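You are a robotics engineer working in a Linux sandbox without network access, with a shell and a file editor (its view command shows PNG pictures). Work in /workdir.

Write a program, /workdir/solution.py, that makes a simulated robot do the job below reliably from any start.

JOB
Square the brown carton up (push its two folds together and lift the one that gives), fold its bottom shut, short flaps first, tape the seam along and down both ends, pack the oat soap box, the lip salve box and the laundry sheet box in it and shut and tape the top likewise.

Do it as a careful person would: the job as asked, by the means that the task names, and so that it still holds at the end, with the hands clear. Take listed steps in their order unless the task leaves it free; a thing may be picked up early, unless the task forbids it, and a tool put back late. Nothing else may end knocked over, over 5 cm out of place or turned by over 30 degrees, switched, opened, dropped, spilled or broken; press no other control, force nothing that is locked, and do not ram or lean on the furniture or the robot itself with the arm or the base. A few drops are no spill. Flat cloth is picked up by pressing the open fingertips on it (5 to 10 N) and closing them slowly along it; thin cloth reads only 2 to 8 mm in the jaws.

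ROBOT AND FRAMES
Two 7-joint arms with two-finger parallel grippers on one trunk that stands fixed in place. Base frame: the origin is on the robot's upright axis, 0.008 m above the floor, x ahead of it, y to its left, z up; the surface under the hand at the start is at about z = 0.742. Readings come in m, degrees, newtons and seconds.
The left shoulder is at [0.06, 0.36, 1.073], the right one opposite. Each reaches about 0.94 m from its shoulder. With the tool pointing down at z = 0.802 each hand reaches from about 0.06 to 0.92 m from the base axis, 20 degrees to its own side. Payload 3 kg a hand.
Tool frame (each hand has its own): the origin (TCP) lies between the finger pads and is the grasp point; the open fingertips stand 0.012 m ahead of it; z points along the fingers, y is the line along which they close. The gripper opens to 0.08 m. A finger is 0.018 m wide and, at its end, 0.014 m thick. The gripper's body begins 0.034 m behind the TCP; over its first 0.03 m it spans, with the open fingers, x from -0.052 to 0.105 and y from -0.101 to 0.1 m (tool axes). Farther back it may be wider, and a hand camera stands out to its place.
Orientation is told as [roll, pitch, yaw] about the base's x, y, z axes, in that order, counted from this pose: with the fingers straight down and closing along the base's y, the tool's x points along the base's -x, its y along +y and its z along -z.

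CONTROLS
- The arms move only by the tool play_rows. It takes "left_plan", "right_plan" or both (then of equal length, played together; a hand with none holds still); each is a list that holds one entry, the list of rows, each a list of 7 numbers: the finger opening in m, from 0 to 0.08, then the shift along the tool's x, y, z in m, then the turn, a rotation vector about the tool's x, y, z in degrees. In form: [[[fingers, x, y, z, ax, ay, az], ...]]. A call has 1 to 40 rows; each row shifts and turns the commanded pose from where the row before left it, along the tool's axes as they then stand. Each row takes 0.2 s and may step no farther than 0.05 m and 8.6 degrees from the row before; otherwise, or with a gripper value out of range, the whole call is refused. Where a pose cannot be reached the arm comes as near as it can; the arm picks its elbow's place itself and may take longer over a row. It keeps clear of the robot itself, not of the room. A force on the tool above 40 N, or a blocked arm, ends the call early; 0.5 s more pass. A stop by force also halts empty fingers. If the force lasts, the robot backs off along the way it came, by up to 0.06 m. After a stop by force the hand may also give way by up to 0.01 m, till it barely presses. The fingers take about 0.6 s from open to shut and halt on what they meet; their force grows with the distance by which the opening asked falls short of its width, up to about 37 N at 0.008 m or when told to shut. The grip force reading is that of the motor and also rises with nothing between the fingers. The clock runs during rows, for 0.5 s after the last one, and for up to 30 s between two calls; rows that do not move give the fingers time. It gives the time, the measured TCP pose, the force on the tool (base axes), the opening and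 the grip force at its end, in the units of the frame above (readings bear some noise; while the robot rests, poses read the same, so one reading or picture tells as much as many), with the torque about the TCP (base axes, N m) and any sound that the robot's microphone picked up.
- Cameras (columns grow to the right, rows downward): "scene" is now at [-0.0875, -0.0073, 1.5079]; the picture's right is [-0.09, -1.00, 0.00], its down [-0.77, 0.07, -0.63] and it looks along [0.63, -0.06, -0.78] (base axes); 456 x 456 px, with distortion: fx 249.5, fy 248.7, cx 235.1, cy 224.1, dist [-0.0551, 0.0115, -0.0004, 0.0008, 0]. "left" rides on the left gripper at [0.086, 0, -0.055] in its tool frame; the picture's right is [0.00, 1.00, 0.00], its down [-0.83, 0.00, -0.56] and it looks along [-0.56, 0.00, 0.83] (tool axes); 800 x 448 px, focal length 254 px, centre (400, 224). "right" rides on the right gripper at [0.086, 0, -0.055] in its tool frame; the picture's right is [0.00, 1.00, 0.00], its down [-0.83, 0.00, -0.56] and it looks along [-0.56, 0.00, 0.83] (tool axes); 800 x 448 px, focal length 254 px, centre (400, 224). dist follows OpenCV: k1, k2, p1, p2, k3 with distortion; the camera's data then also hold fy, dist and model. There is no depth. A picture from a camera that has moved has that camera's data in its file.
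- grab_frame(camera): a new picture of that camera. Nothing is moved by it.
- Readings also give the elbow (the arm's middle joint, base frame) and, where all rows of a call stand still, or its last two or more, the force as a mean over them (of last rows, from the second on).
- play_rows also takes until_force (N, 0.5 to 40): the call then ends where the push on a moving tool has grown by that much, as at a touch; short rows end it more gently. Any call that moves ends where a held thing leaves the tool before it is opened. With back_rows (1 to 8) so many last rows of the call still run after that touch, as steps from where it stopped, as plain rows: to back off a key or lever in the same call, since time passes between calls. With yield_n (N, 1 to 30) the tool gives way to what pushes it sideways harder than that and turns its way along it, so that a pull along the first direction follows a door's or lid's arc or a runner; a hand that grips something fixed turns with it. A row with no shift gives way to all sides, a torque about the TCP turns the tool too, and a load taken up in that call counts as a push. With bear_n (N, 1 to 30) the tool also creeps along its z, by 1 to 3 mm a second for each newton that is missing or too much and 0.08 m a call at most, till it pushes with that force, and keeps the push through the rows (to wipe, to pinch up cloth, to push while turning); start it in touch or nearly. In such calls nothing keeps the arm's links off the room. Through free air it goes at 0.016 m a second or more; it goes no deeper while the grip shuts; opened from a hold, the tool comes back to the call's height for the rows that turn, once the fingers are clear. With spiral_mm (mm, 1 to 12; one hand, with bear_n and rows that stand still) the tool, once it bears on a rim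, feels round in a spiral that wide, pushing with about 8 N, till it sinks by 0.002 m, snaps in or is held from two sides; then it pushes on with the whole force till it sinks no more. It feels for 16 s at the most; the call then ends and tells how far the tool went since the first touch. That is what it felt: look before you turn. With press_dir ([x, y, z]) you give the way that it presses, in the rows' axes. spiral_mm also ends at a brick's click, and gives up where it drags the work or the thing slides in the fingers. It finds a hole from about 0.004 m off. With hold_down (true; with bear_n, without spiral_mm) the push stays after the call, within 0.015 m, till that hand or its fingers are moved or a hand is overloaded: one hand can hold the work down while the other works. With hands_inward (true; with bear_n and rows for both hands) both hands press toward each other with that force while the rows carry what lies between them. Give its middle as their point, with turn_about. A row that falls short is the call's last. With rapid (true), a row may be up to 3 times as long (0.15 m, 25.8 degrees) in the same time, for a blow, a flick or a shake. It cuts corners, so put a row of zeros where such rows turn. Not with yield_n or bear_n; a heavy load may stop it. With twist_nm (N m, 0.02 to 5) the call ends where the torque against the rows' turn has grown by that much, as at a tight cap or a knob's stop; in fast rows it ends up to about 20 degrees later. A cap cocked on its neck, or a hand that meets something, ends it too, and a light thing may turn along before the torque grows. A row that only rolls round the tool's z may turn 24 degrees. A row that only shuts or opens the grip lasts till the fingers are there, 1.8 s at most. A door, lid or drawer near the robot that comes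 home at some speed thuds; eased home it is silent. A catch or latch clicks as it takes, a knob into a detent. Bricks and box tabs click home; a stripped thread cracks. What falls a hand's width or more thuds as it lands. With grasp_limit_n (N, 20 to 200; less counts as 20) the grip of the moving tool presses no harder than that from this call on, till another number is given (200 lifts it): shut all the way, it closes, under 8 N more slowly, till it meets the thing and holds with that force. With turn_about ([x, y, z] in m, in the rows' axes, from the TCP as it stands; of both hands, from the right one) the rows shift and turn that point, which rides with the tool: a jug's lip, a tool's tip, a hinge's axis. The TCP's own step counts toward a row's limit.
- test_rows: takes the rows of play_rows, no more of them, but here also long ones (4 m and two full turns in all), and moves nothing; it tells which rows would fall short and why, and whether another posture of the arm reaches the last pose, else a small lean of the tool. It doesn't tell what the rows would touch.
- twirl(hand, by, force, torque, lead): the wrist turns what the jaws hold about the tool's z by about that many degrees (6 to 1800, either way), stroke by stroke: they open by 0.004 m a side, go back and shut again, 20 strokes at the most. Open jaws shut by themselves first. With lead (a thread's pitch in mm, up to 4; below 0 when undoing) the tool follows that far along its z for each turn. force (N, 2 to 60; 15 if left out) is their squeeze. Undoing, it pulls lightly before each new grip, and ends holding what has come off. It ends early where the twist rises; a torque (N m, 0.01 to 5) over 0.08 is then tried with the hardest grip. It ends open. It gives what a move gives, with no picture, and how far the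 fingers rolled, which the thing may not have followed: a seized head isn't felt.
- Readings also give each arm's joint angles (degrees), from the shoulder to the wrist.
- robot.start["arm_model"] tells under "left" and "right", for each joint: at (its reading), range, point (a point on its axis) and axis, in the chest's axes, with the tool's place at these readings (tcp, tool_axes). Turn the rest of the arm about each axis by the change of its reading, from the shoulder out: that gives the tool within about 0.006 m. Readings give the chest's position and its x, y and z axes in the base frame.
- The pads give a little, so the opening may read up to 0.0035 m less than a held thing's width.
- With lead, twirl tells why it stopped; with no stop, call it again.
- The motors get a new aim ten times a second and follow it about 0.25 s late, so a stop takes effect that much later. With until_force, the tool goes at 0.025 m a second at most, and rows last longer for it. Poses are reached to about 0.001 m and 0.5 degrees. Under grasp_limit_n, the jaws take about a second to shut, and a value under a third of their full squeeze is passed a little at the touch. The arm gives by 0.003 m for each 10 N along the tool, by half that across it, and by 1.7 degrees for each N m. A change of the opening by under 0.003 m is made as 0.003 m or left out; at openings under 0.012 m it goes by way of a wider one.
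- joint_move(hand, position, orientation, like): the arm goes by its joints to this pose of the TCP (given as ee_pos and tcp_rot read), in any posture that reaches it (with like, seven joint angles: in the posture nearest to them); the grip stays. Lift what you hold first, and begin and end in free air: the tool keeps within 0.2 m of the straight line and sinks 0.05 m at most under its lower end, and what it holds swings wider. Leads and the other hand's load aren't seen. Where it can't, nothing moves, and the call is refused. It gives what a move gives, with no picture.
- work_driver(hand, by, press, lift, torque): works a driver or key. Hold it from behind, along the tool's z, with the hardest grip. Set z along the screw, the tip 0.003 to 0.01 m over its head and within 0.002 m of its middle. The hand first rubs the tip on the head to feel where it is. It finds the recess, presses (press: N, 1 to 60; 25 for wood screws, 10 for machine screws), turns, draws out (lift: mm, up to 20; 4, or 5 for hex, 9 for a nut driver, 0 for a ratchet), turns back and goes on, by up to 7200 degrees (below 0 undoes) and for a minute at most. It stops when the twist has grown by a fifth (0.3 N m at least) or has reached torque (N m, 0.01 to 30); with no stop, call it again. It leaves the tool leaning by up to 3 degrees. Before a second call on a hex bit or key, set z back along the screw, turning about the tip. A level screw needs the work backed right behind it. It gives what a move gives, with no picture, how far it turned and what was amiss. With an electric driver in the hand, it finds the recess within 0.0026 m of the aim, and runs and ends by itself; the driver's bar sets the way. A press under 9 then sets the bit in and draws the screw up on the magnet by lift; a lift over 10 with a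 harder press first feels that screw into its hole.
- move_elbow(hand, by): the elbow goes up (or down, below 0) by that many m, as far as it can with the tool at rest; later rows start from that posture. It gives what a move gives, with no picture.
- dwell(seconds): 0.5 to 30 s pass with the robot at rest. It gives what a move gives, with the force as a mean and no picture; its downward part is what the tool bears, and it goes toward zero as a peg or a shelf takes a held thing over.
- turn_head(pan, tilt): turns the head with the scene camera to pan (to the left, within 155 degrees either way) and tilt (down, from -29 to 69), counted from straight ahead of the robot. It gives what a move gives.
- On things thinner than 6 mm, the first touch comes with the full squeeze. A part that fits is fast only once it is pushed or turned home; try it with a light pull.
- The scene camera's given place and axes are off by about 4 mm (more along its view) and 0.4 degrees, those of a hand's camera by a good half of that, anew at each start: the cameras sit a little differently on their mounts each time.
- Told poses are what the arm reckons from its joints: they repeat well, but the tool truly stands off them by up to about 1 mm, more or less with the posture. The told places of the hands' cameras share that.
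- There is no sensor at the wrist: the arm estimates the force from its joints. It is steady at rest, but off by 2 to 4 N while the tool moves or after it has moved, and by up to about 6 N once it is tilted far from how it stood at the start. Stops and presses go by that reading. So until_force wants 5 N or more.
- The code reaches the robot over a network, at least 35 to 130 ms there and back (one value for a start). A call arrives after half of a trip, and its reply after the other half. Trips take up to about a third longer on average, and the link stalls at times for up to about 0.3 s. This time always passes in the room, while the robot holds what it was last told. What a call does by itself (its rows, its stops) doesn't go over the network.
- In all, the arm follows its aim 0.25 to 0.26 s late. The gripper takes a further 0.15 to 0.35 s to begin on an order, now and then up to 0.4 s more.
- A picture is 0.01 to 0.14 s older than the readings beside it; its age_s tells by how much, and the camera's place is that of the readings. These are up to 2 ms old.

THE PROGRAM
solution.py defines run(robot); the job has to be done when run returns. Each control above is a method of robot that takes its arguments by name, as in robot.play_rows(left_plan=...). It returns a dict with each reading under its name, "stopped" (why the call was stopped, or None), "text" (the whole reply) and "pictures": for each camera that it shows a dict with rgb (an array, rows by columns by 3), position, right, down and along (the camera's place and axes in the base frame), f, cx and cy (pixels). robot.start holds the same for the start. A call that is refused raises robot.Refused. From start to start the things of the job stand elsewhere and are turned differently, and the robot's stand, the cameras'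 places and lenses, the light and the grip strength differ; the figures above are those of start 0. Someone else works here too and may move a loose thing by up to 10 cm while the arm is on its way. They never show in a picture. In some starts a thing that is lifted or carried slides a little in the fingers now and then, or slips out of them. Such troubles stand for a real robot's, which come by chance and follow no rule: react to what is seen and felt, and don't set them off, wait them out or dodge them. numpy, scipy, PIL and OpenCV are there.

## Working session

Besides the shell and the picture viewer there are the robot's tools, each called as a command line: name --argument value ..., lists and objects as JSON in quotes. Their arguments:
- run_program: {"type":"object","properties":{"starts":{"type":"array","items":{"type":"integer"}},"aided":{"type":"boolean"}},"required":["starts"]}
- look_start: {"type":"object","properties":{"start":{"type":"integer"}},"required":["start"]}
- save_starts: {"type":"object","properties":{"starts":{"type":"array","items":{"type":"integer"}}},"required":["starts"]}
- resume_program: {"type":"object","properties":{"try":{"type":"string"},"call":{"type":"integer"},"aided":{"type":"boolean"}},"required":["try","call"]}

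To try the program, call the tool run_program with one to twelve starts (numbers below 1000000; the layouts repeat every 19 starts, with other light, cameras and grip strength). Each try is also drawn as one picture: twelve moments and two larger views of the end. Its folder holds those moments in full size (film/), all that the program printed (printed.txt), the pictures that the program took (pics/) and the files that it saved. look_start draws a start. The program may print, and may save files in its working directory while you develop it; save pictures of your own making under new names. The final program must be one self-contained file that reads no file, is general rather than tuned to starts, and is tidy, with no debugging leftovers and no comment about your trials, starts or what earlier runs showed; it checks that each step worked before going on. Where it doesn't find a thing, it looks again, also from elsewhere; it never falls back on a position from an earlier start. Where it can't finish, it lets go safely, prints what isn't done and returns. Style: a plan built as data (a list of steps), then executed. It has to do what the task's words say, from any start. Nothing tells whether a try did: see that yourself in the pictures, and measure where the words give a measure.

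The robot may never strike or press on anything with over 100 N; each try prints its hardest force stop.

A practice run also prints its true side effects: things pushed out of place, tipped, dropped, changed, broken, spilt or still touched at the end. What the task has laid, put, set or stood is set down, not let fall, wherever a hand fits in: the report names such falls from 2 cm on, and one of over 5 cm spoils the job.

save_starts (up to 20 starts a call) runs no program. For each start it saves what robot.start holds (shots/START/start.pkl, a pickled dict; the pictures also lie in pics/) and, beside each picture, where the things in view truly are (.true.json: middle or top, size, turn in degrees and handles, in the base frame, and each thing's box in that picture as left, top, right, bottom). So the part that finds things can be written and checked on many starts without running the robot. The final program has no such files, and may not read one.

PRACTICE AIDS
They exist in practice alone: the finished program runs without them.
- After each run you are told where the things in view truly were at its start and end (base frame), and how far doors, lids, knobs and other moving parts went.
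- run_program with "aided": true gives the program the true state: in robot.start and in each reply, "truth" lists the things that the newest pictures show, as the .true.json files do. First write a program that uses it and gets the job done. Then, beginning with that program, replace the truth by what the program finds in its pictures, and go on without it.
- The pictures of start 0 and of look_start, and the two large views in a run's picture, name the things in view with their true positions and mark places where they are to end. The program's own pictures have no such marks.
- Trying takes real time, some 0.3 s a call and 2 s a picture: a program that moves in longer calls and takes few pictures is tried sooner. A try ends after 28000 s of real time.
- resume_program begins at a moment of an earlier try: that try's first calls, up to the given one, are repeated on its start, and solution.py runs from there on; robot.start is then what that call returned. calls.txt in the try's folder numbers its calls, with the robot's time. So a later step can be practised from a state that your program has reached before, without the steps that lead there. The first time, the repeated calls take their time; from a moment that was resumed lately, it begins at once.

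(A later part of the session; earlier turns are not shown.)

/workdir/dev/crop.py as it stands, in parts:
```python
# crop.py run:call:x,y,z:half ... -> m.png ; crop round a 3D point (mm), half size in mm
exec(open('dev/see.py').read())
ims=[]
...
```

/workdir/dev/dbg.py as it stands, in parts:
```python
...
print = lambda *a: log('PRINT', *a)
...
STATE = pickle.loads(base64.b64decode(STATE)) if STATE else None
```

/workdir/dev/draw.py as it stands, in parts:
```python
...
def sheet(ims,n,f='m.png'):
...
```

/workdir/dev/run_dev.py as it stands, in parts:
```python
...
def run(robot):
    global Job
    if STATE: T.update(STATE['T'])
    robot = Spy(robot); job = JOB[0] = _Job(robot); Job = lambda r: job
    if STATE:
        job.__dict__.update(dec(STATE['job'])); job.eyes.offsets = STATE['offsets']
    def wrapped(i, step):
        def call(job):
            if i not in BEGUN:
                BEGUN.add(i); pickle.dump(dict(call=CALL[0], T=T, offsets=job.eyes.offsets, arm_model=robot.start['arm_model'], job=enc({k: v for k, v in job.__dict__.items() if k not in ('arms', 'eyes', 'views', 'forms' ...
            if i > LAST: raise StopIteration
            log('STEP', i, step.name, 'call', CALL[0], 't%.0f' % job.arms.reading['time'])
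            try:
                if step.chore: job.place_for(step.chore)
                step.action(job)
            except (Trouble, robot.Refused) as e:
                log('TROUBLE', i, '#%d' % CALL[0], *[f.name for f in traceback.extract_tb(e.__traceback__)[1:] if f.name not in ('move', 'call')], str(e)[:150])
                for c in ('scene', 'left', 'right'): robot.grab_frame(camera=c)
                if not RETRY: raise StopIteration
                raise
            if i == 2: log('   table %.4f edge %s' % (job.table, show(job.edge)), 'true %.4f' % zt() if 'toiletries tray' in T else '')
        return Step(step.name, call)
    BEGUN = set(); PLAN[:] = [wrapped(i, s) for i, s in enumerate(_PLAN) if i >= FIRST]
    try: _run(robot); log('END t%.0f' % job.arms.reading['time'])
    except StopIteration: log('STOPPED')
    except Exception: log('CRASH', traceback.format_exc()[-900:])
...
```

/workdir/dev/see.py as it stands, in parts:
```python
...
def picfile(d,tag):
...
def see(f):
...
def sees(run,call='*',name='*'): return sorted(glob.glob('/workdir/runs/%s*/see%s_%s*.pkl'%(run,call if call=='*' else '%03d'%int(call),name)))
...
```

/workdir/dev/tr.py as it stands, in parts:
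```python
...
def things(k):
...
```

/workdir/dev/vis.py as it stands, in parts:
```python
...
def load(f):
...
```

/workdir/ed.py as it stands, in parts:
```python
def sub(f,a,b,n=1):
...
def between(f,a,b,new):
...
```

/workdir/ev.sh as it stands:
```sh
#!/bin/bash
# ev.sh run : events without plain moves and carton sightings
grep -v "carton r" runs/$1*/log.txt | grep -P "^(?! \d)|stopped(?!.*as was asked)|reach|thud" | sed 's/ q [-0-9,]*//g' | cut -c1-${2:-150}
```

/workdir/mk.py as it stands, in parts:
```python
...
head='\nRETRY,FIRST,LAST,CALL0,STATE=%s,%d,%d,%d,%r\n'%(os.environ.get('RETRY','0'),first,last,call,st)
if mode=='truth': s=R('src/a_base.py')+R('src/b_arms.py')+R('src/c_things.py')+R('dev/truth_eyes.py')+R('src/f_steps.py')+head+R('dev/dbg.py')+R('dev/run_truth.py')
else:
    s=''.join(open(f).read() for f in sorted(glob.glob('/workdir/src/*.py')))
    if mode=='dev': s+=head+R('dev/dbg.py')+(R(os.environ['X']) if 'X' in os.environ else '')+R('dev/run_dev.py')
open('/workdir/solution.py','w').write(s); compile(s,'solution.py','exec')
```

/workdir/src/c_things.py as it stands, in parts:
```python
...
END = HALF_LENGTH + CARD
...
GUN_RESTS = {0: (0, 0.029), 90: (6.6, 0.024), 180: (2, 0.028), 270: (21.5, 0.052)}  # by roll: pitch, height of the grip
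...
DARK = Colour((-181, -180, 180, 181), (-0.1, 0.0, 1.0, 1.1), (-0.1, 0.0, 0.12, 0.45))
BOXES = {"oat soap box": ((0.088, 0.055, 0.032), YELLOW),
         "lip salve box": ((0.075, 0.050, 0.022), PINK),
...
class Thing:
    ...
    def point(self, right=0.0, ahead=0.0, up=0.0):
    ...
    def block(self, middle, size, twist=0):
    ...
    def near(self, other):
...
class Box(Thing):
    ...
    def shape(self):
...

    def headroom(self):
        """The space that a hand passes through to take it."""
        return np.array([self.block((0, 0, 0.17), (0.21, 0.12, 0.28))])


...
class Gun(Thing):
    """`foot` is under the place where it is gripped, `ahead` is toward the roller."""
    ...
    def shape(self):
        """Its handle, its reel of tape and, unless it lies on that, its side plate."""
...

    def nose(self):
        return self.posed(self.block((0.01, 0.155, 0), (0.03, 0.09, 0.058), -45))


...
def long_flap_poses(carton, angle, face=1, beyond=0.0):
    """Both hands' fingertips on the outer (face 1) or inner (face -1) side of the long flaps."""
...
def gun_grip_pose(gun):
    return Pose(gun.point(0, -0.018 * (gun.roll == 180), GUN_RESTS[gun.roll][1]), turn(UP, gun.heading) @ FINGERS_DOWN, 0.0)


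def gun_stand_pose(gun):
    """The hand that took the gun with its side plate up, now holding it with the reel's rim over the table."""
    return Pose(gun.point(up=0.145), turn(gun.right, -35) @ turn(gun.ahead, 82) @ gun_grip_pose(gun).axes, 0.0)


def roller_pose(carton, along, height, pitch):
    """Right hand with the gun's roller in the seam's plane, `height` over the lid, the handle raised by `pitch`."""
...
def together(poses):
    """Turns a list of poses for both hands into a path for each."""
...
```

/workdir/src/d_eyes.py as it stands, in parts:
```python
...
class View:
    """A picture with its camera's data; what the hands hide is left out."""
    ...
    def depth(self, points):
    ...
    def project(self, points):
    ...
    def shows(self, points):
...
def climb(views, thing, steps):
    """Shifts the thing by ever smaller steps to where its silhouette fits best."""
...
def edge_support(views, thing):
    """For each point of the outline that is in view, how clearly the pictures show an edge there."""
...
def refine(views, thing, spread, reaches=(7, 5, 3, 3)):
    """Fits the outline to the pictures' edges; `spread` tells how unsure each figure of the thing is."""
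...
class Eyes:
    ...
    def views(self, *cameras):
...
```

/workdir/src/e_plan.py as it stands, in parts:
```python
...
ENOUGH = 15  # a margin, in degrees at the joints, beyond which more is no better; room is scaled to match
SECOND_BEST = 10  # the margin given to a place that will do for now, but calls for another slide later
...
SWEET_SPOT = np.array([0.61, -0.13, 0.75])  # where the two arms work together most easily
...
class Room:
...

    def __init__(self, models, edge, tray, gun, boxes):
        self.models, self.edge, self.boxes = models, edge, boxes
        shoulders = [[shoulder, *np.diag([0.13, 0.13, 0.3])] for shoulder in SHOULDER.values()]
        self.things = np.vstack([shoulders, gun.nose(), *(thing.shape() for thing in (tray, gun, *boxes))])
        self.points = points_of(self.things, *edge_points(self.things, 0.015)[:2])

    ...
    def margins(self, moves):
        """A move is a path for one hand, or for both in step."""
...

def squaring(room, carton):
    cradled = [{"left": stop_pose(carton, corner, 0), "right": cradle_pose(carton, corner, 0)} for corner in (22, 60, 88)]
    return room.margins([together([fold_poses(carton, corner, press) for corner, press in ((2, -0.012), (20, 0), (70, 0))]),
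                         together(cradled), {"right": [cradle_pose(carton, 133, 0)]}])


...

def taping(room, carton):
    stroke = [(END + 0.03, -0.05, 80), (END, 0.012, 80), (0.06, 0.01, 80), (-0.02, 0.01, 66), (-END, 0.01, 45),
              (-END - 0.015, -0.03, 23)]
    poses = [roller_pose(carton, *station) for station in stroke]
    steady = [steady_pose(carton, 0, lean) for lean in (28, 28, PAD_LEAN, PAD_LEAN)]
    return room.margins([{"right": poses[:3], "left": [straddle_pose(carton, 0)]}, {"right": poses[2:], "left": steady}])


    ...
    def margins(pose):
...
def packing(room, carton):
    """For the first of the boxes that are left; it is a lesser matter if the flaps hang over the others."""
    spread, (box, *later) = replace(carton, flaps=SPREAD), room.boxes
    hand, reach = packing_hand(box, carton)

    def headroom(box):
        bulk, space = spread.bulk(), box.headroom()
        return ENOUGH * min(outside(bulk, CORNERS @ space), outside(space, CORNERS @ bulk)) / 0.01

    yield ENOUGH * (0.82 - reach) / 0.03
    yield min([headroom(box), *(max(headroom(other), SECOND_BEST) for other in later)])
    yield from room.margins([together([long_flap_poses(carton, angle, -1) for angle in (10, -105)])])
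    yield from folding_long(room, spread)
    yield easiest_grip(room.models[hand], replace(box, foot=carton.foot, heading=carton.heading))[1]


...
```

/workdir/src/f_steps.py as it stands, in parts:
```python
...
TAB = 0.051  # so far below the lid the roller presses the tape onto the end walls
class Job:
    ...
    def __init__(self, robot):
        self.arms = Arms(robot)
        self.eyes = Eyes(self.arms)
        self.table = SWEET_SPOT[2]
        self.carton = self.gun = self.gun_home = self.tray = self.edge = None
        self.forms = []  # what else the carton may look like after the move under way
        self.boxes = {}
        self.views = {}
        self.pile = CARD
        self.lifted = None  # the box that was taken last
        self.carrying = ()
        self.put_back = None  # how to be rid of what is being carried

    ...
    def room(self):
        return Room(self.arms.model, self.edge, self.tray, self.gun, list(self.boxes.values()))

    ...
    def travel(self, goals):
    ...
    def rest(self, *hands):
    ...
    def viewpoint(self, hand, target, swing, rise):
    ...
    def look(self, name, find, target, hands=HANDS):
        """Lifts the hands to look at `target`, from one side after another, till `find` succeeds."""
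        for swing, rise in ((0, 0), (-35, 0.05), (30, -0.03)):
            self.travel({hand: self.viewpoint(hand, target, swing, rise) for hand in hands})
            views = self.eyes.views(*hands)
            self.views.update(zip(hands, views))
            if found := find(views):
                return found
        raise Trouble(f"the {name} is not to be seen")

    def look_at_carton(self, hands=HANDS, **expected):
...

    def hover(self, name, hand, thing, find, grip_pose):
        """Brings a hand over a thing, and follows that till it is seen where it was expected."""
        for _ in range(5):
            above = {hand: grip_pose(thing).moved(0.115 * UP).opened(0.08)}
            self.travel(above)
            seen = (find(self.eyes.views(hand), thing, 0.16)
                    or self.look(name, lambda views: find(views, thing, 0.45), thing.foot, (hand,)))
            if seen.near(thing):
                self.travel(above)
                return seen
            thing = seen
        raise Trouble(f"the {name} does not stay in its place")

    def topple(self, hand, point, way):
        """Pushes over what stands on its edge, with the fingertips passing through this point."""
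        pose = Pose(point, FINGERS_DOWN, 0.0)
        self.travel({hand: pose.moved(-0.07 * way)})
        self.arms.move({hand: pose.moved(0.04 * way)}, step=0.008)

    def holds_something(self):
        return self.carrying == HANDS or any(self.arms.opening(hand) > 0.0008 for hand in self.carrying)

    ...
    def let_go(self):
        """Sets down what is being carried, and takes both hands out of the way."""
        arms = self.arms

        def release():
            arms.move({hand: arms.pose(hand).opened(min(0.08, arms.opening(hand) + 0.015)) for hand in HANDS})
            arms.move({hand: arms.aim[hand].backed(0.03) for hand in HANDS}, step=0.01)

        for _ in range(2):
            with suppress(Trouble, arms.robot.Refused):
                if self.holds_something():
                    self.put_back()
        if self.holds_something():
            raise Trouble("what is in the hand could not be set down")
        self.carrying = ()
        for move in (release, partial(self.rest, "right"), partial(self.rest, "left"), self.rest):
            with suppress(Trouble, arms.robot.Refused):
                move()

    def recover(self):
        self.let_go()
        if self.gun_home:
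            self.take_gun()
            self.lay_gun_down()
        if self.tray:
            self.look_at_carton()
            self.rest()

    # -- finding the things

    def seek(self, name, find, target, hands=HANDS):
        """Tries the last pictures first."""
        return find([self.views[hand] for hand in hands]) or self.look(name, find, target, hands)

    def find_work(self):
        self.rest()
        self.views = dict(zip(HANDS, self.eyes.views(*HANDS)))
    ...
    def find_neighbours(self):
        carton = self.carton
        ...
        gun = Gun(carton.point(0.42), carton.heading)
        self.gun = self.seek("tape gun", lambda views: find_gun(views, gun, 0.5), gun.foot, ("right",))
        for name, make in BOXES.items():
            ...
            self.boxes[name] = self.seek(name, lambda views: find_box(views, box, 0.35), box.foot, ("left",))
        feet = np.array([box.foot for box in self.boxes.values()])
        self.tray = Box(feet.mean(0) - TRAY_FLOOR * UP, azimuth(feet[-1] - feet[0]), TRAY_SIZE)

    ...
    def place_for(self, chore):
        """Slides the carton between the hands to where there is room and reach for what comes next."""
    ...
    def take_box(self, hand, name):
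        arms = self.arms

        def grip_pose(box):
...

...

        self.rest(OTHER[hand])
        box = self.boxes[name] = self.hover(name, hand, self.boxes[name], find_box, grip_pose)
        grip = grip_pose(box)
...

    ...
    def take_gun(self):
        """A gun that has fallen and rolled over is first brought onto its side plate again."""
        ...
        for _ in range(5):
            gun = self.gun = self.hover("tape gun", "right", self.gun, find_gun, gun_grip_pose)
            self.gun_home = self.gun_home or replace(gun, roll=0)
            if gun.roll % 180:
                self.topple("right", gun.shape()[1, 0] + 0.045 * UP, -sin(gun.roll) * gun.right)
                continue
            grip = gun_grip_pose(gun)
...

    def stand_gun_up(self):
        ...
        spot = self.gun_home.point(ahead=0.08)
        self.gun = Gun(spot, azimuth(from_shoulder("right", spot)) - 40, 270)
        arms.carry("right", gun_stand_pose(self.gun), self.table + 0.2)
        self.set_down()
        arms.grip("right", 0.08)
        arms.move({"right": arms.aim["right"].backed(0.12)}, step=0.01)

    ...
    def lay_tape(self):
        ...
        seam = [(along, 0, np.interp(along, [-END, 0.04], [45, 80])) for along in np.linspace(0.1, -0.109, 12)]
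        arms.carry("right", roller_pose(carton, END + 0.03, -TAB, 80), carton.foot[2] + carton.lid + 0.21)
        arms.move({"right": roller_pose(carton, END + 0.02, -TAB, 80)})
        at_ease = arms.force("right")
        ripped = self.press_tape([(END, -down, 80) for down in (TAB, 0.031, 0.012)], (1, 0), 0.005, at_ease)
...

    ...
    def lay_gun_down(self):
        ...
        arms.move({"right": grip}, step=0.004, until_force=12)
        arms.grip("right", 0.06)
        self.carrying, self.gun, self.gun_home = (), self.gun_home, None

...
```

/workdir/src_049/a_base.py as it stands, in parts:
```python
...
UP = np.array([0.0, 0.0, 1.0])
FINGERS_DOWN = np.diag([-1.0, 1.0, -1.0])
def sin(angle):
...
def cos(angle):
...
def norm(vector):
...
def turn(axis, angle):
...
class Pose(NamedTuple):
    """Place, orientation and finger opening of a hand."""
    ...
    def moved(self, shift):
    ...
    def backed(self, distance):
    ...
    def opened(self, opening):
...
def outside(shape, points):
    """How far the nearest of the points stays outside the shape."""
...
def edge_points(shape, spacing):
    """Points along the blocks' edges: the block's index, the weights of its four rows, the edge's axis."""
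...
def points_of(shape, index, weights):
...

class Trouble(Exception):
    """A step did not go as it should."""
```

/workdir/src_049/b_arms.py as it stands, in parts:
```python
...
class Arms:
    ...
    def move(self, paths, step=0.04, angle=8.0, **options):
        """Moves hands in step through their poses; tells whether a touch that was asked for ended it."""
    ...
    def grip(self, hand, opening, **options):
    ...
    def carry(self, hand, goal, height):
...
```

```bash
cd /workdir && ./ev.sh 053 130 | sed 's/SEE //; s/gun r//; s/true //; s/^ *//'
```

```text
STEP 8 x call 115 t238
126 0.16 (611,-634,748) 17.0 roll 0 err -0,-1,1/-0.1 q0.92,0.97
131 t263 | l 514,-104,942 F 0,-0,14 w68.9 | r 620,-597,1139 F 0,1,-0 w49.9 heard: thud
NOTE dropped 0.3
142 0.16 (559,-483,748) 97.0 roll 180 err -3,-2,1/-0.4 q0.76,0.93
146 0.16 (557,-484,748) 97.0 roll 180 err 1,-2,1/-0.3 q0.82,0.90
152 t306 | r 687,-611,879 F -1,-1,-1 w49.3 stopped in row 1 (right hand): the force on the tool passed its limit at 40 N (the rea
TROUBLE stopped in row 1 (right hand): the force on the tool passed its limit at 40 N (the readings are from after the stop); the 
161 0.16 (625,-578,748) -49.0 roll 270 err NONE 
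164 0.45 (625,-578,748) -49.0 roll 270 err -5,5,1/-0.5 q0.67,0.89
167 0.16 (625,-578,748) -49.0 roll 270 err NONE 
170 0.45 (625,-578,748) -49.0 roll 270 err -5,5,1/-0.4 q0.71,0.87
180 0.16 (568,-642,748) -42.0 roll 270 err NONE 
183 0.45 (568,-642,748) -42.0 roll 270 err NONE 
185 0.45 (568,-642,748) -42.0 roll 270 err -4,3,1/0.2 q0.78,0.92
188 0.16 (568,-642,748) -42.0 roll 270 err NONE 
191 0.45 (568,-642,748) -42.0 roll 270 err -5,4,1/0.4 q0.69,0.88
201 0.16 (519,-704,748) -44.0 roll 270 err -2,1,1/0.0 q0.71,0.88
205 0.16 (519,-704,748) -44.0 roll 270 err NONE 
208 0.45 (519,-704,748) -44.0 roll 270 err -5,4,1/-0.2 q0.71,0.88
218 0.16 (469,-767,748) -42.0 roll 270 err NONE 
221 0.45 (469,-767,748) -42.0 roll 270 err NONE 
223 0.45 (469,-767,748) -42.0 roll 270 err -5,4,1/0.5 q0.81,0.94
226 0.16 (469,-767,748) -42.0 roll 270 err 1,0,1/1.0 q0.87,0.80
230 0.16 (469,-767,748) -42.0 roll 270 err NONE 
233 0.45 (469,-767,748) -42.0 roll 270 err -6,4,1/0.4 q0.79,0.89
236 0.16 (469,-767,748) -42.0 roll 270 err NONE 
239 0.45 (469,-767,748) -42.0 roll 270 err -5,4,1/0.5 q0.77,0.90
249 0.16 (415,-826,748) -43.0 roll 90 err NONE 
252 0.45 (415,-826,748) -43.0 roll 90 err NONE 
254 0.45 (415,-826,748) -43.0 roll 90 err NONE 
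257 0.45 (415,-826,748) -43.0 roll 90 err NONE 
TROUBLE 8 #257 _x recover take_gun hover look the tape gun is not to be seen
STOPPED
```

```bash
cd /workdir && python3 - <<'E'
from ed import *
sub('src/c_things.py','-0.018 * (gun.roll == 180)','-0.028 * (gun.roll == 180)')
sub('src/c_things.py','gun.point(up=0.145)','gun.point(up=0.15)')
between('src/f_steps.py','    def topple','    def holds_something','''    def topple(self, hand, point, way):
        """Pushes over what stands on its edge; the fingertips rise from where they meet it, lest it slide."""
        pose = Pose(point - 0.012 * way, FINGERS_DOWN, 0.0)
        self.travel({hand: pose.moved(-0.035 * way)})
        self.arms.move({hand: [pose.moved(-0.005 * way), pose.moved((point[2] - self.table) * (0.8 * way + 0.4 * UP))]}, step=0.008)

''')
sub('src/f_steps.py','''                self.topple("right", gun.shape()[1, 0] + 0.045 * UP, -sin(gun.roll) * gun.right)
''','''                way = -sin(gun.roll) * gun.right
                self.topple("right", gun.shape()[1, 0] + 0.028 * (UP - way), way)
                self.gun = Gun(gun.foot + 0.06 * way, gun.heading)
''')
sub('src/f_steps.py','''        arms.grip("right", 0.08)
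        arms.move({"right": arms.aim["right"].backed(0.12)}, step=0.01)''','''        arms.grip("right", 0.04)
        arms.move({"right": arms.aim["right"].backed(0.12)}, step=0.01)''')
E
X=dev/x5.py python3 mk.py dev 8 8 049_start55
```

```text
resume 049_start55 115
```

resume_program --try "049_start55" --call 115 --aided true

```text
start 55: the program ran to its end; ended at 368 s after 70 calls; force stops 0; side effects: none; picture: runs/054_start55/film.png
truly, at the start (base frame, m): oat soap box middle [0.641, 0.201, 0.768], turned -175.0 degrees; brown carton inside top [0.514, -0.201, 0.827], turned -61.0 degrees; lip salve box middle [0.643, 0.118, 0.763], turned 176.0 degrees; laundry sheet box middle [0.645, 0.038, 0.767], turned -177.0 degrees; toiletries tray middle [0.643, 0.122, 0.753], turned -179.0 degrees; brown carton back bottom flap middle [0.547, -0.354, 0.759], turned to 0.0 degrees (shut 90.0, open 0.0); brown carton back wall middle [0.625, -0.311, 0.759], turned to 178.0 degrees (shut 90.0, open 0.0); orange t-shirt middle [0.918, 0.257, 0.784], its own corners (two of the hem, then the upper outer ends) [[0.923, 0.177, 0.754], [0.914, 0.25, 0.754], [1.016, 0.306, 0.753], [0.841, 0.201, 0.753]], the middle of its top edge [0.94, 0.341, 0.757], 21% lying open; washing tub middle [0.927, 0.254, 0.783], turned -90.0 degrees; brown carton front bottom flap middle [0.475, -0.222, 0.75], turned to 0.0 degrees (shut 90.0, open 0.0); brown carton back top flap middle [0.703, -0.269, 0.759], turned to 0.0 degrees (shut 90.0, open 0.0); brown carton left bottom flap middle [0.462, -0.189, 0.756], turned to 0.0 degrees (shut 90.0, open 0.0); brown carton left top flap middle [0.611, -0.108, 0.756], turned to 0.0 degrees (shut 90.0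, open 0.0); brown carton left wall middle [0.536, -0.149, 0.756], turned to 2.0 degrees (shut 90.0, open 0.0); brown carton front top flap middle [0.631, -0.137, 0.75], turned to 0.0 degrees (shut 90.0, open 0.0); red tape gun middle [0.642, -0.607, 0.777], turned 17.0 degrees
truly, at the end (base frame, m): brown carton middle [0.545, -0.196, 0.875], turned -21.0 degrees; oat soap box middle [0.641, 0.201, 0.768], turned -175.0 degrees; brown carton inside top [0.572, -0.125, 0.919], turned -21.0 degrees; lip salve box middle [0.643, 0.118, 0.763], turned 176.0 degrees; laundry sheet box middle [0.645, 0.038, 0.767], turned -177.0 degrees; red tape gun middle [0.739, -0.581, 0.825], turned 3.0 degrees; brown carton back bottom flap middle [0.594, -0.083, 0.948], turned to 53.3 degrees (shut 90.0, open 0.0); brown carton left bottom flap middle [0.505, -0.101, 0.922], turned to 88.7 degrees (shut 90.0, open 0.0); brown carton left wall middle [0.47, -0.086, 0.875], turned to 87.7 degrees (shut 90.0, open 0.0); brown carton back wall middle [0.605, -0.055, 0.875], turned to 92.3 degrees (shut 90.0, open 0.0); toiletries tray middle [0.643, 0.122, 0.753], turned -179.0 degrees
truly, parts that move: brown carton back bottom flap turns from 90 (shut) to 0 (open) degrees: 0 at the start, 0 to 90.3 on the way, 53.3 at the end; brown carton back wall turns from 90 (shut) to 0 (open) degrees: 178 at the start, 92 to 178 on the way, 92.3 at the end; brown carton front bottom flap turns from 90 (shut) to 0 (open) degrees: 0 at the start, 0 to 90.3 on the way, 53.1 at the end; brown carton back top flap turns from 90 (shut) to 0 (open) degrees: 0 at the start, 0 to 0.9 on the way, 0.9 at the end; brown carton left bottom flap turns from 90 (shut) to 0 (open) degrees: 0 at the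 start, 0 to 90 on the way, 88.7 at the end; brown carton left top flap turns from 90 (shut) to 0 (open) degrees: 0 at the start, 0 to 0.1 on the way, 0.1 at the end; brown carton left wall turns from 90 (shut) to 0 (open) degrees: 2 at the start, 2 to 88 on the way, 87.7 at the end; brown carton front top flap turns from 90 (shut) to 0 (open) degrees: 0 at the start, 0 to 1.1 on the way, 1 at the end
```

```bash
cd /workdir && ./ev.sh 054 130 | sed 's/SEE //; s/gun r//; s/true //; s/^ *//'
```

```text
STEP 8 x call 115 t238
126 0.16 (611,-634,748) 17.0 roll 0 err -0,-1,1/-0.2 q0.92,0.96
131 t263 | l 514,-104,942 F 0,-0,13 w68.9 | r 619,-596,1139 F -0,1,1 w49.9 heard: thud
NOTE dropped 0.3
142 0.16 (677,-436,748) 144.0 roll 180 err NONE 
145 0.45 (677,-436,748) 144.0 roll 180 err -3,-6,1/-1.6 q0.74,0.83
148 0.16 (675,-441,748) 143.0 roll 180 err -1,-2,1/0.5 q0.85,0.87
159 0.16 (718,-582,748) 3.0 roll 270 err NONE 
162 0.45 (718,-582,748) 3.0 roll 270 err NONE 
164 0.45 (718,-582,748) 3.0 roll 270 err NONE 
167 0.45 (718,-582,748) 3.0 roll 270 err NONE 
TROUBLE the tape gun is not to be seen
174 0.16 (718,-582,748) 3.0 roll 270 err NONE 
177 0.45 (718,-582,748) 3.0 roll 270 err NONE 
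179 0.45 (718,-582,748) 3.0 roll 270 err NONE 
182 0.45 (718,-582,748) 3.0 roll 270 err NONE 
TROUBLE 8 #182 _x recover take_gun hover look the tape gun is not to be seen
STOPPED
```

```bash
cd /workdir && cat > dev/e43.py <<'E'
exec(open('dev/see.py').read())
O=[see(f) for f in sees('054','*','gun')[5:8]]
for p in (-40,-45,-50,-55,-60,-65):
    h=0.0558+0.075*sin(-p)+0.026*cos(p); GUN_RESTS[270]=(p,h)
    print(p,'h %.3f centre %.3f'%(h,h+0.039*sin(p)-0.0175*cos(p)),['%.2f'%edge_support(o['V'],refine(o['V'],climb(o['V'],o['true'],[.008,.008,0,5]),[.01,.01,0,4])).mean() for o in O])
E
OMP_NUM_THREADS=1 python3 dev/e43.py;  python3 dev/crop.py 054:162:720,-582,820:190 054:164:720,-582,820:190
```

```text
-40 h 0.124 centre 0.085 ['0.47', '0.67', '0.47']
-45 h 0.127 centre 0.087 ['0.46', '0.44', '0.43']
-50 h 0.130 centre 0.089 ['0.34', '0.56', '0.35']
-55 h 0.132 centre 0.090 ['0.27', '0.62', '0.40']
-60 h 0.134 centre 0.091 ['0.25', '0.33', '0.26']
-65 h 0.135 centre 0.092 ['0.21', '0.28', '0.19']
```

View /workdir/m.png

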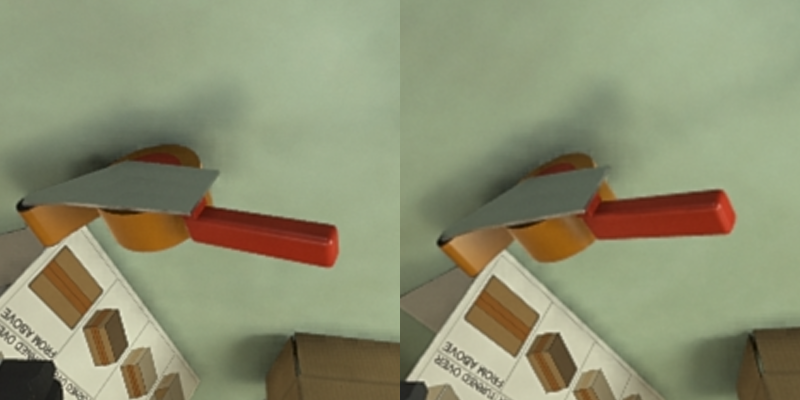

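```bash
cd /workdir && python3 - <<'E'
from ed import *
sub('src/c_things.py','gun.point(up=0.15), turn(gun.right, -35) @ turn(gun.ahead, 82)','gun.point(up=0.135), turn(gun.right, -21) @ turn(gun.ahead, 80)')
sub('src/f_steps.py','''        arms = self.arms
        spot = self.gun_home.point(ahead=0.08)
''','''        arms, spot = self.arms, self.gun_home.foot
''')
sub('src/f_steps.py','''        arms.grip("right", 0.04)
        arms.move({"right": arms.aim["right"].backed(0.12)}, step=0.01)''','''        arms.grip("right", 0.06)
        arms.move({"right": arms.aim["right"].backed(0.12)})''')
E
X=dev/x5.py python3 mk.py dev 8 8 049_start55
```

```text
resume 049_start55 115
```

resume_program --try "049_start55" --call 115 --aided true

```text
start 55: the program ran to its end; ended at 548 s after 176 calls; force stops 0; side effects: none; picture: runs/055_start55/film.png
truly, at the start (base frame, m): oat soap box middle [0.641, 0.201, 0.768], turned -175.0 degrees; brown carton inside top [0.514, -0.201, 0.827], turned -61.0 degrees; lip salve box middle [0.643, 0.118, 0.763], turned 176.0 degrees; laundry sheet box middle [0.645, 0.038, 0.767], turned -177.0 degrees; toiletries tray middle [0.643, 0.122, 0.753], turned -179.0 degrees; brown carton back bottom flap middle [0.547, -0.354, 0.759], turned to 0.0 degrees (shut 90.0, open 0.0); brown carton back wall middle [0.625, -0.311, 0.759], turned to 178.0 degrees (shut 90.0, open 0.0); orange t-shirt middle [0.918, 0.257, 0.784], its own corners (two of the hem, then the upper outer ends) [[0.923, 0.177, 0.754], [0.914, 0.25, 0.754], [1.016, 0.306, 0.753], [0.841, 0.201, 0.753]], the middle of its top edge [0.94, 0.341, 0.757], 21% lying open; washing tub middle [0.927, 0.254, 0.783], turned -90.0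 degrees; brown carton front bottom flap middle [0.475, -0.222, 0.75], turned to 0.0 degrees (shut 90.0, open 0.0); brown carton back top flap middle [0.703, -0.269, 0.759], turned to 0.0 degrees (shut 90.0, open 0.0); brown carton left bottom flap middle [0.462, -0.189, 0.756], turned to 0.0 degrees (shut 90.0, open 0.0); brown carton left top flap middle [0.611, -0.108, 0.756], turned to 0.0 degrees (shut 90.0, open 0.0); brown carton left wall middle [0.536, -0.149, 0.756], turned to 2.0 degrees (shut 90.0, open 0.0); brown carton front top flap middle [0.631, -0.137, 0.75], turned to 0.0 degrees (shut 90.0, open 0.0); red tape gun middle [0.642, -0.607, 0.777], turned 17.0 degrees
truly, at the end (base frame, m): brown carton middle [0.529, -0.195, 0.875], turned -20.0 degrees; oat soap box middle [0.641, 0.201, 0.768], turned -175.0 degrees; brown carton inside top [0.556, -0.123, 0.919], turned -20.0 degrees; lip salve box middle [0.643, 0.118, 0.763], turned 176.0 degrees; laundry sheet box middle [0.645, 0.038, 0.767], turned -177.0 degrees; brown carton back bottom flap middle [0.578, -0.082, 0.948], turned to 53.3 degrees (shut 90.0, open 0.0); brown carton left bottom flap middle [0.49, -0.1, 0.922], turned to 88.8 degrees (shut 90.0, open 0.0); brown carton left wall middle [0.454, -0.085, 0.875], turned to 87.4 degrees (shut 90.0, open 0.0); brown carton back wall middle [0.589, -0.053, 0.875], turned to 92.6 degrees (shut 90.0, open 0.0); toiletries tray middle [0.643, 0.122, 0.753], turned -179.0 degrees
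truly, parts that move: brown carton back bottom flap turns from 90 (shut) to 0 (open) degrees: 0 at the start, 0 to 90.3 on the way, 53.3 at the end; brown carton back wall turns from 90 (shut) to 0 (open) degrees: 178 at the start, 92 to 178 on the way, 92.6 at the end; brown carton front bottom flap turns from 90 (shut) to 0 (open) degrees: 0 at the start, 0 to 90.3 on the way, 53.2 at the end; brown carton back top flap turns from 90 (shut) to 0 (open) degrees: 0 at the start, 0 to 0.6 on the way, 0.5 at the end; brown carton left bottom flap turns from 90 (shut) to 0 (open) degrees: 0 at the start, 0 to 90 on the way, 88.8 at the end; brown carton left top flap turns from 90 (shut) to 0 (open) degrees: 0 at the start, 0 to 0.1 on the way, 0 at the end; brown carton left wall turns from 90 (shut) to 0 (open) degrees: 2 at the start, 2 to 88 on the way, 87.4 at the end; brown carton front top flap turns from 90 (shut) to 0 (open) degrees: 0 at the start, 0 to 2.4 on the way, 1.4 at the end
```

```bash
cd /workdir && ./ev.sh 055 130 | sed 's/SEE //; s/gun r//; s/true //; s/^ *//'
```

```text
STEP 8 x call 115 t238
126 0.16 (611,-634,748) 17.0 roll 0 err -0,-1,1/-0.2 q0.92,0.96
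131 t263 | l 514,-104,942 F 0,-0,13 w68.9 | r 619,-597,1140 F 0,1,-0 w49.9 heard: thud
NOTE dropped 0.3
142 0.16 (596,-463,748) 78.0 roll 180 err -2,-3,1/-0.1 q0.86,0.96
146 0.16 (596,-463,748) 78.0 roll 180 err -1,-2,1/-0.1 q0.84,0.90
157 0.16 (539,-641,748) -12.0 roll 270 err NONE 
160 0.45 (539,-641,748) -12.0 roll 270 err NONE 
162 0.45 (539,-641,748) -12.0 roll 270 err -4,1,1/1.0 q0.73,0.87
165 0.16 (539,-641,748) -12.0 roll 270 err -1,1,1/0.9 q0.83,0.79
173 0.16 (496,-761,748) -32.0 roll 0 err 0,-1,1/0.0 q0.84,0.90
177 0.16 (496,-761,748) -32.0 roll 0 err -0,-0,1/-0.0 q0.93,0.93
NOTE after gun [0.642, -0.606, 0.777] 17.0 0 [[0.558, -0.649, 0.777]]
202 0.16 (612,-633,748) 17.0 roll 0 err -1,-1,1/0.0 q0.92,0.97
207 t408 | l 505,-103,942 F -1,-1,14 w68.9 | r 639,-500,1139 F -1,0,1 w49.9 heard: thud
NOTE dropped 0.45
218 0.16 (555,-480,748) -5.0 roll 0 err NONE 
221 0.45 (555,-480,748) -5.0 roll 0 err 2,-1,1/-0.5 q0.79,0.93
224 0.16 (555,-480,748) -5.0 roll 0 err 1,-1,1/0.2 q0.91,0.97
NOTE after gun [0.641, -0.605, 0.777] 17.0 0 [[0.557, -0.65, 0.777]]
249 0.16 (611,-634,748) 17.0 roll 0 err 0,1,1/0.5 q0.91,0.97
254 t494 | l 497,-101,942 F -1,-0,14 w68.9 | r 656,-404,1140 F -0,0,1 w49.9 heard: thud
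NOTE dropped 0.6
265 0.16 (611,-634,748) 17.0 roll 0 err NONE 
268 0.45 (611,-634,748) 17.0 roll 0 err NONE 
270 0.45 (611,-634,748) 17.0 roll 0 err NONE 
273 0.45 (611,-634,748) 17.0 roll 0 err NONE 
TROUBLE the tape gun is not to be seen
280 0.16 (611,-634,748) 17.0 roll 0 err NONE 
283 0.45 (611,-634,748) 17.0 roll 0 err NONE 
285 0.45 (611,-634,748) 17.0 roll 0 err NONE 
288 0.45 (611,-634,748) 17.0 roll 0 err NONE 
TROUBLE 8 #288 _x recover take_gun hover look the tape gun is not to be seen
STOPPED
```

```bash
cd /workdir && python3 - <<'E'
import cv2,glob,numpy as np
P=sorted(glob.glob('runs/055_start55/pics/*.png'),key=lambda p:int(p.split('/')[-1].split('_')[0]))
F=sorted(glob.glob('runs/055_start55/film/*.png'))
ims=[cv2.imread(F[-1]),cv2.imread([p for p in P if 'scene' in p][-1])]
cv2.imwrite('m.png',np.hstack([cv2.resize(i,(int(i.shape[1]*450/i.shape[0]),450)) for i in ims]))
E
```

```text
(no output)
```

View /workdir/m.png

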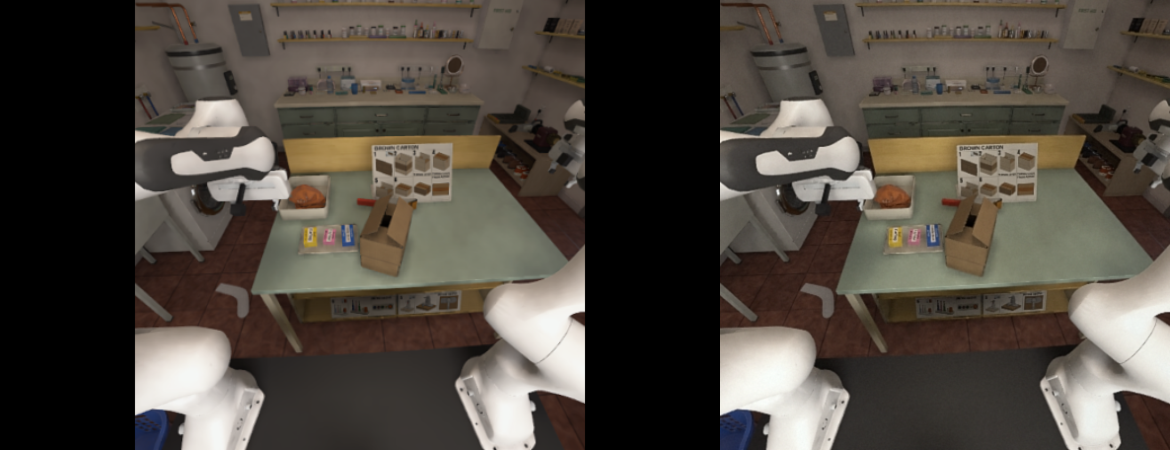

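```bash
cd /workdir && grep "box r" runs/049_start55/log.txt | head -8 | cut -c1-100; python3 - <<'E'
exec(open('dev/see.py').read())
ims=[]
d='/workdir/runs/049_start55'
for c in [int(l.split()[0]) for l in open(d+'/calls.txt') if 'grab_frame' in l][:75]:
    P=load(picfile(d,c)); p=np.array([0.643,0.12,0.765]); r=np.array(P['position'])-p
    if r[2]/norm(r)<0.75 and norm(r)<0.4:
        v=View(P,np.zeros((0,4,3)))
        if v.shows(p[None,None]).all():
            u=v.project(p); s=v.focal[0]*0.14/v.depth(p); M=np.array([[200/s,0,200-u[0]*200/s],[0,200/s,200-u[1]*200/s]]); ims.append((r[2]/norm(r),cv2.warpAffine(P['rgb'][...,::-1],M,(400,400),flags=cv2.INTER_CUBIC)))
print(len(ims)); sheet([i for _,i in sorted(ims,key=lambda a:a[0])[:3]],3)
E
```

```text
   SEE 12 box r0.35 true (641,201,752) -175.0 err 3,-1,1/-1.3 q0.38,0.99
   SEE 12 box r0.35 true (643,118,752) 176.0 err 3,-3,1/-1.2 q0.39,0.91
   SEE 12 box r0.35 true (645,38,752) -177.0 err 4,-2,1/-1.0 q0.34,1.00
   SEE 245 box r0.16 true (641,201,752) -175.0 err 2,0,1/0.4 q0.75,0.98
   SEE 260 box r0.07 true (516,-243,752) -111.0 err 1,-4,1/1.9 q0.47,0.68
   SEE 264 box r0.16 true (643,118,752) 176.0 err 1,-1,1/0.5 q0.83,0.98
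   SEE 279 box r0.07 true (517,-243,784) -111.0 err 1,3,1/1.4 q0.68,0.82
   SEE 283 box r0.16 true (645,38,752) -177.0 err 1,-0,1/0.3 q0.74,1.00
0Traceback (most recent call last):
  File "<stdin>", line 10, in <module>
  File "<string>", line 17, in sheet
ValueError: max() iterable argument is empty
```

View /workdir/m.png

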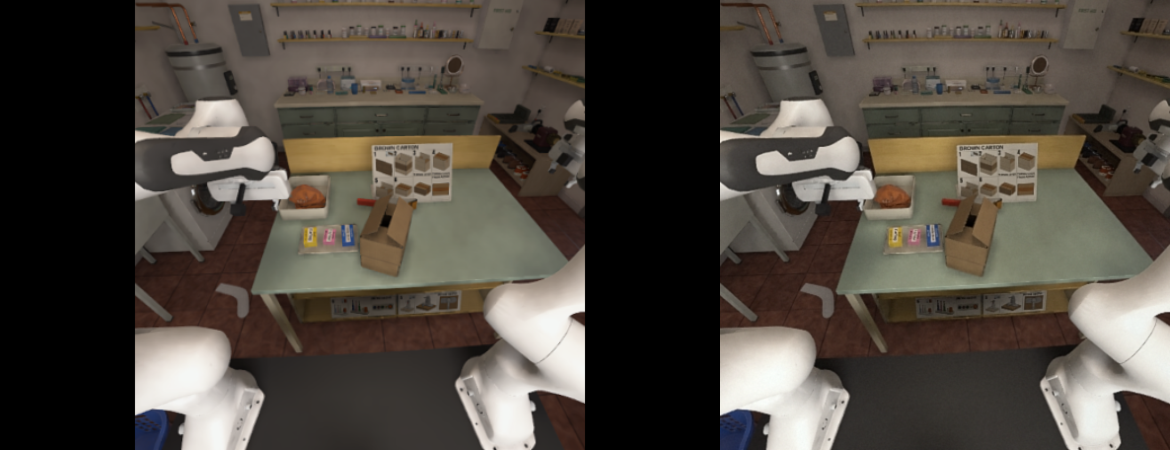

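```bash
cd /workdir && python3 - <<'E'
from ed import *
sub('src/c_things.py','''    def nose(self):''','''    def headroom(self):
        return np.array([self.block((0, -0.027, 0.17), (0.21, 0.16, 0.28))])

    def nose(self):''')
sub('src/c_things.py','''BOXES = {''','''GUN = "tape gun"
BOXES = {''')
sub('src/e_plan.py','''edge, tray, gun, boxes):
        self.models, self.edge, self.boxes = models, edge, boxes''','''edge, tray, gun, *boxes):
        self.models, self.edge, self.gun, self.boxes = models, edge, gun, boxes''')
sub('src/e_plan.py','''def squaring(room''','''def headroom(thing, carton):
    """The margin between the carton and a hand that takes the thing."""
    bulk, space = carton.bulk(), thing.headroom()
    return ENOUGH * min(outside(bulk, outline_points(space)), outside(space, outline_points(bulk))) / 0.01


def squaring(room''')
sub('src/e_plan.py','points_of(self.things, *edge_points(self.things, 0.015)[:2])','outline_points(self.things)')
sub('src/a_base.py','''class Trouble''','''def outline_points(shape):
    return points_of(shape, *edge_points(shape, 0.015)[:2])


class Trouble''')
between('src/e_plan.py','''
    def headroom(box):''','''    yield from room.margins([together([long_flap_poses(carton, angle, -1)''','''    yield ENOUGH * (0.82 - reach) / 0.03
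    yield min([headroom(box, spread), *(max(headroom(other, spread), SECOND_BEST) for other in later)])
''')
sub('src/e_plan.py','''def taping(room, carton):''','''def fetching_gun(room, carton):
    yield headroom(room.gun, carton)


def taping(room, carton):''')
sub('src/e_plan.py','''    return room.margins([{"right": poses[:3]''','''    yield from fetching_gun(room, carton)
    yield from room.margins([{"right": poses[:3]''')
f='src/f_steps.py'
sub(f,'self.carton = self.gun = self.gun_home','self.carton = self.gun_home')
sub(f,'self.boxes = {}','self.things = {}  # the tape gun, then the boxes that are not packed yet')
sub(f,'self.tray, self.gun, list(self.boxes.values()))','self.tray, *self.things.values())')
between(f,'    def hover','    def topple','''    def hover(self, name, hand, find, grip_pose):
        """Brings a hand over a thing, and follows that till it is seen where it was expected."""
        for _ in range(5):
            thing = self.things[name]
            if headroom(thing, self.carton) < -2 * ENOUGH:
                raise Trouble(f"the {name} lies too near the carton")
            above = {hand: grip_pose(thing).moved(0.115 * UP).opened(0.08)}
            self.travel(above)
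            seen = self.things[name] = (find(self.eyes.views(hand), thing, 0.16)
                                        or self.look(name, lambda views: find(views, thing, 0.6), thing.foot, (hand,)))
            if seen.near(thing):
                self.travel(above)
                return seen
        raise Trouble(f"the {name} does not stay in its place")

''')
sub(f,'''        for swing, rise in ((0, 0), (-35, 0.05), (30, -0.03)):
            self.travel({hand: self.viewpoint(hand, target, swing, rise) for hand in hands})''','''        beyond = SWEET_SPOT + [0.15, 0, 0]
        for aim, swing, rise in ((target, 0, 0), (target, -35, 0.05), (target, 30, -0.03), (beyond, 0, 0.08)):
            self.travel({hand: self.viewpoint(hand, aim, swing, rise) for hand in hands})''')
sub(f,'from one side after another, till','from one side after another and then farther off, till')
between(f,'    def recover','    # -- finding the things','''    def recover(self):
        """Gets the hands free, looks at the carton, and takes a gun that has slipped back to its place."""
        self.let_go()
        if self.tray:
            self.look_at_carton()
        if self.gun_home:
            self.place_for(fetching_gun)
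            self.rest("left")
            self.take_gun()
            self.lay_gun_down()
        self.rest()

''')
sub(f,'self.gun = self.seek("tape gun",','self.things[GUN] = self.seek(GUN,')
sub(f,'[box.foot for box in self.boxes.values()]','[self.things[name].foot for name in BOXES]')
sub(f,'box = self.boxes[name] = self.hover(name, hand, self.boxes[name], find_box, grip_pose)','box = self.hover(name, hand, find_box, grip_pose)')
sub(f,'gun = self.gun = self.hover("tape gun", "right", self.gun, find_gun, gun_grip_pose)','gun = self.hover(GUN, "right", find_gun, gun_grip_pose)')
sub(f,'self.gun = Gun(gun.foot','self.things[GUN] = Gun(gun.foot')
sub(f,'self.gun = Gun(spot','gun = self.things[GUN] = Gun(spot')
sub(f,'gun_stand_pose(self.gun)','gun_stand_pose(gun)')
sub(f,'self.carrying, self.gun, self.gun_home','self.carrying, self.things[GUN], self.gun_home')
sub(f,'self.boxes','self.things',0)
sub(f,'''        arms.carry("right", roller_pose(carton, END + 0.03, -TAB, 80), carton.foot[2] + carton.lid + 0.21)
        arms.move({"right": roller_pose(carton, END + 0.02, -TAB, 80)})
''','''        before = roller_pose(carton, END + 0.03, -TAB, 80)
        arms.carry("right", before.moved(0.02 * UP - 0.13 * carton.ahead), 0)
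        arms.move({"right": [before, roller_pose(carton, END + 0.02, -TAB, 80)]})
''')
sub('dev/run_dev.py',"job.eyes.offsets = STATE['offsets']","job.eyes.offsets = STATE['offsets']\n        if 'boxes' in job.__dict__: job.things = {GUN: job.__dict__.pop('gun'), **job.__dict__.pop('boxes')}")
E
grep -n "self.gun\b" src/f_steps.py; cat dev/e28.py; cat dev/top.py | head -30; cat two.sh
```

```text
for f in ('off2','tr','draw','top'): exec(open('dev/%s.py'%f).read())
def room_of(o,n=0): return Room(K,o['edge'],o['tray'],o['gun'],[o[b] for b in BOXES][n:])
_choose=choose; INFO=['']
def choose(options,margins,favour=0):
    t0=time.time(); o=_choose(options,margins,favour); t=time.time()-t0; v=list(margins(o)); INFO[0]=('m%.0f#%d'%(min(v),np.argmin(v)) if min(v)<14 else '')+(' %.0fs'%t if t>3 else ''); return o
D=lambda c:'%.0f,%.0f,%d'%(*c.foot[:2]*100,c.heading)
if __name__=='__main__':
  for k in map(int,sys.argv[1:]):
    o=layout(k); R=room_of(o); s='%2d'%k; c=o['carton']
    g=plan_drag(R,c); g=g[-1] if g else c; s+=' drag %s %s'%('-' if g is c else '%s %d'%(((g.middle_point()-c.middle_point())[:2]*100).round(),g.heading-c.heading),INFO[0])
    c=plan_spot(R,replace(g,corner=90)); s+='|spot %s %s'%(D(c),INFO[0])
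    for nm,ch,n in (('s',folding_short,0),('l',folding_long,0),('tape',taping,0),('roll',rolling,0),('p1',packing,0),('p2',packing,1),('p3',packing,2),('s',folding_short,3),('l',folding_long,3),('tape',taping,3)):
        if nm=='p1': c=replace(c,stance='upright')
        R=room_of(o,n); sl=plan_slide(R,c,ch)
        if sl: c=replace(slide_way(c,*sl,25)[-1],flaps=UNFOLDED)
        if ch is packing: c=replace(c,flaps=SPREAD); nm+=packing_hand(R.boxes[0],c)[0][0].upper()
        if sl or INFO[0] or 'R' in nm: s+='|%s %s %s'%(nm,D(c) if sl else '-',INFO[0])
    print(s,flush=True)
EDGE={0:(.448,6),1:(.418,6),2:(.356,-5),3:(.512,6),4:(.395,0),5:(.37,2),6:(.40,6),7:(.483,1),8:(.49,-4),9:(.46,-1),10:(.518,5),11:(.541,3),12:(.47,7),13:(.498,-7),14:(.40,4),15:(.522,2),16:(.448,-6),17:(.394,0),18:(.385,4)}
def layout(k):
    T=truth(k); T.update({n:t for n,t in truth(k+19).items() if n not in T}); o=things(k); o2=things(k+19); DB=pickle.load(open('/workdir/dev/db.pkl','rb'))
    for n in o2:
        if n not in o: o[n]=replace(o2[n],foot=o2[n].foot+(o['zt']-o2['zt'])*UP)
    if 'gun' not in o:
        g=min([DB[j]['gun'] for j in (k,k+19) if DB[j]['gun']],key=lambda g:abs(wrap(g.heading))); o['gun']=replace(g,foot=np.array([*g.foot[:2],o['zt']]))
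    t=T['toiletries tray']; o['tray']=Box(np.array([*t['centre'][:2],o['zt']]),t['yaw'],(0.17,0.26,0.01))
    o['edge']=Thing(np.array([EDGE[k][0],-0.15,o['zt']]),EDGE[k][1]); o['T']=T
    return o
def canvas(): return np.full((300,440,3),255,np.uint8)
def px(p): return np.stack([(0.5-p[...,1])*320,(1.12-p[...,0])*320],-1)
def dshape(im,shape,col,fill=False):
    for c in CORNERS@shape:
        h=cv2.convexHull(px(c).astype(np.int32))
        cv2.fillConvexPoly(im,h,col) if fill else cv2.polylines(im,[h],True,col,1,cv2.LINE_AA)
def dlayout(k,o):
    im=canvas(); dshape(im,o['carton'].shape(),(30,90,160)); dshape(im,o['gun'].shape(),(0,0,255)); dshape(im,o['gun'].nose(),(0,0,155)); dshape(im,o['tray'].shape(),(120,120,120))
    for n,c in zip(BOXES,((0,200,220),(200,100,255),(255,80,0))):
        if n in o: dshape(im,o[n].shape(),c)
    e=o['edge']; cv2.line(im,tuple(px(e.point(-1)).astype(int)),tuple(px(e.point(1)).astype(int)),(0,0,0),1)
    for h in HANDS: cv2.circle(im,tuple(px(SHOULDER[h]).astype(int)),int(0.79*320),(200,200,200),1)
    for n,t in o['T'].items():
        if n in('carton leaflet','washing tub'): dshape(im,Box(np.array(t['centre']),t['yaw'],tuple(t['size'])).shape(),(0,160,0))
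    cv2.putText(im,str(k),(5,20),0,0.7,(0,0,0),2); return im
export OMP_NUM_THREADS=1; (python3 $1 0 1 2 3 4 5 6 7 8 9 > /tmp/a.txt 2>&1 &  python3 $1 10 11 12 13 14 15 16 17 18 > /tmp/b.txt 2>&1; wait); cat /tmp/a.txt /tmp/b.txt
```

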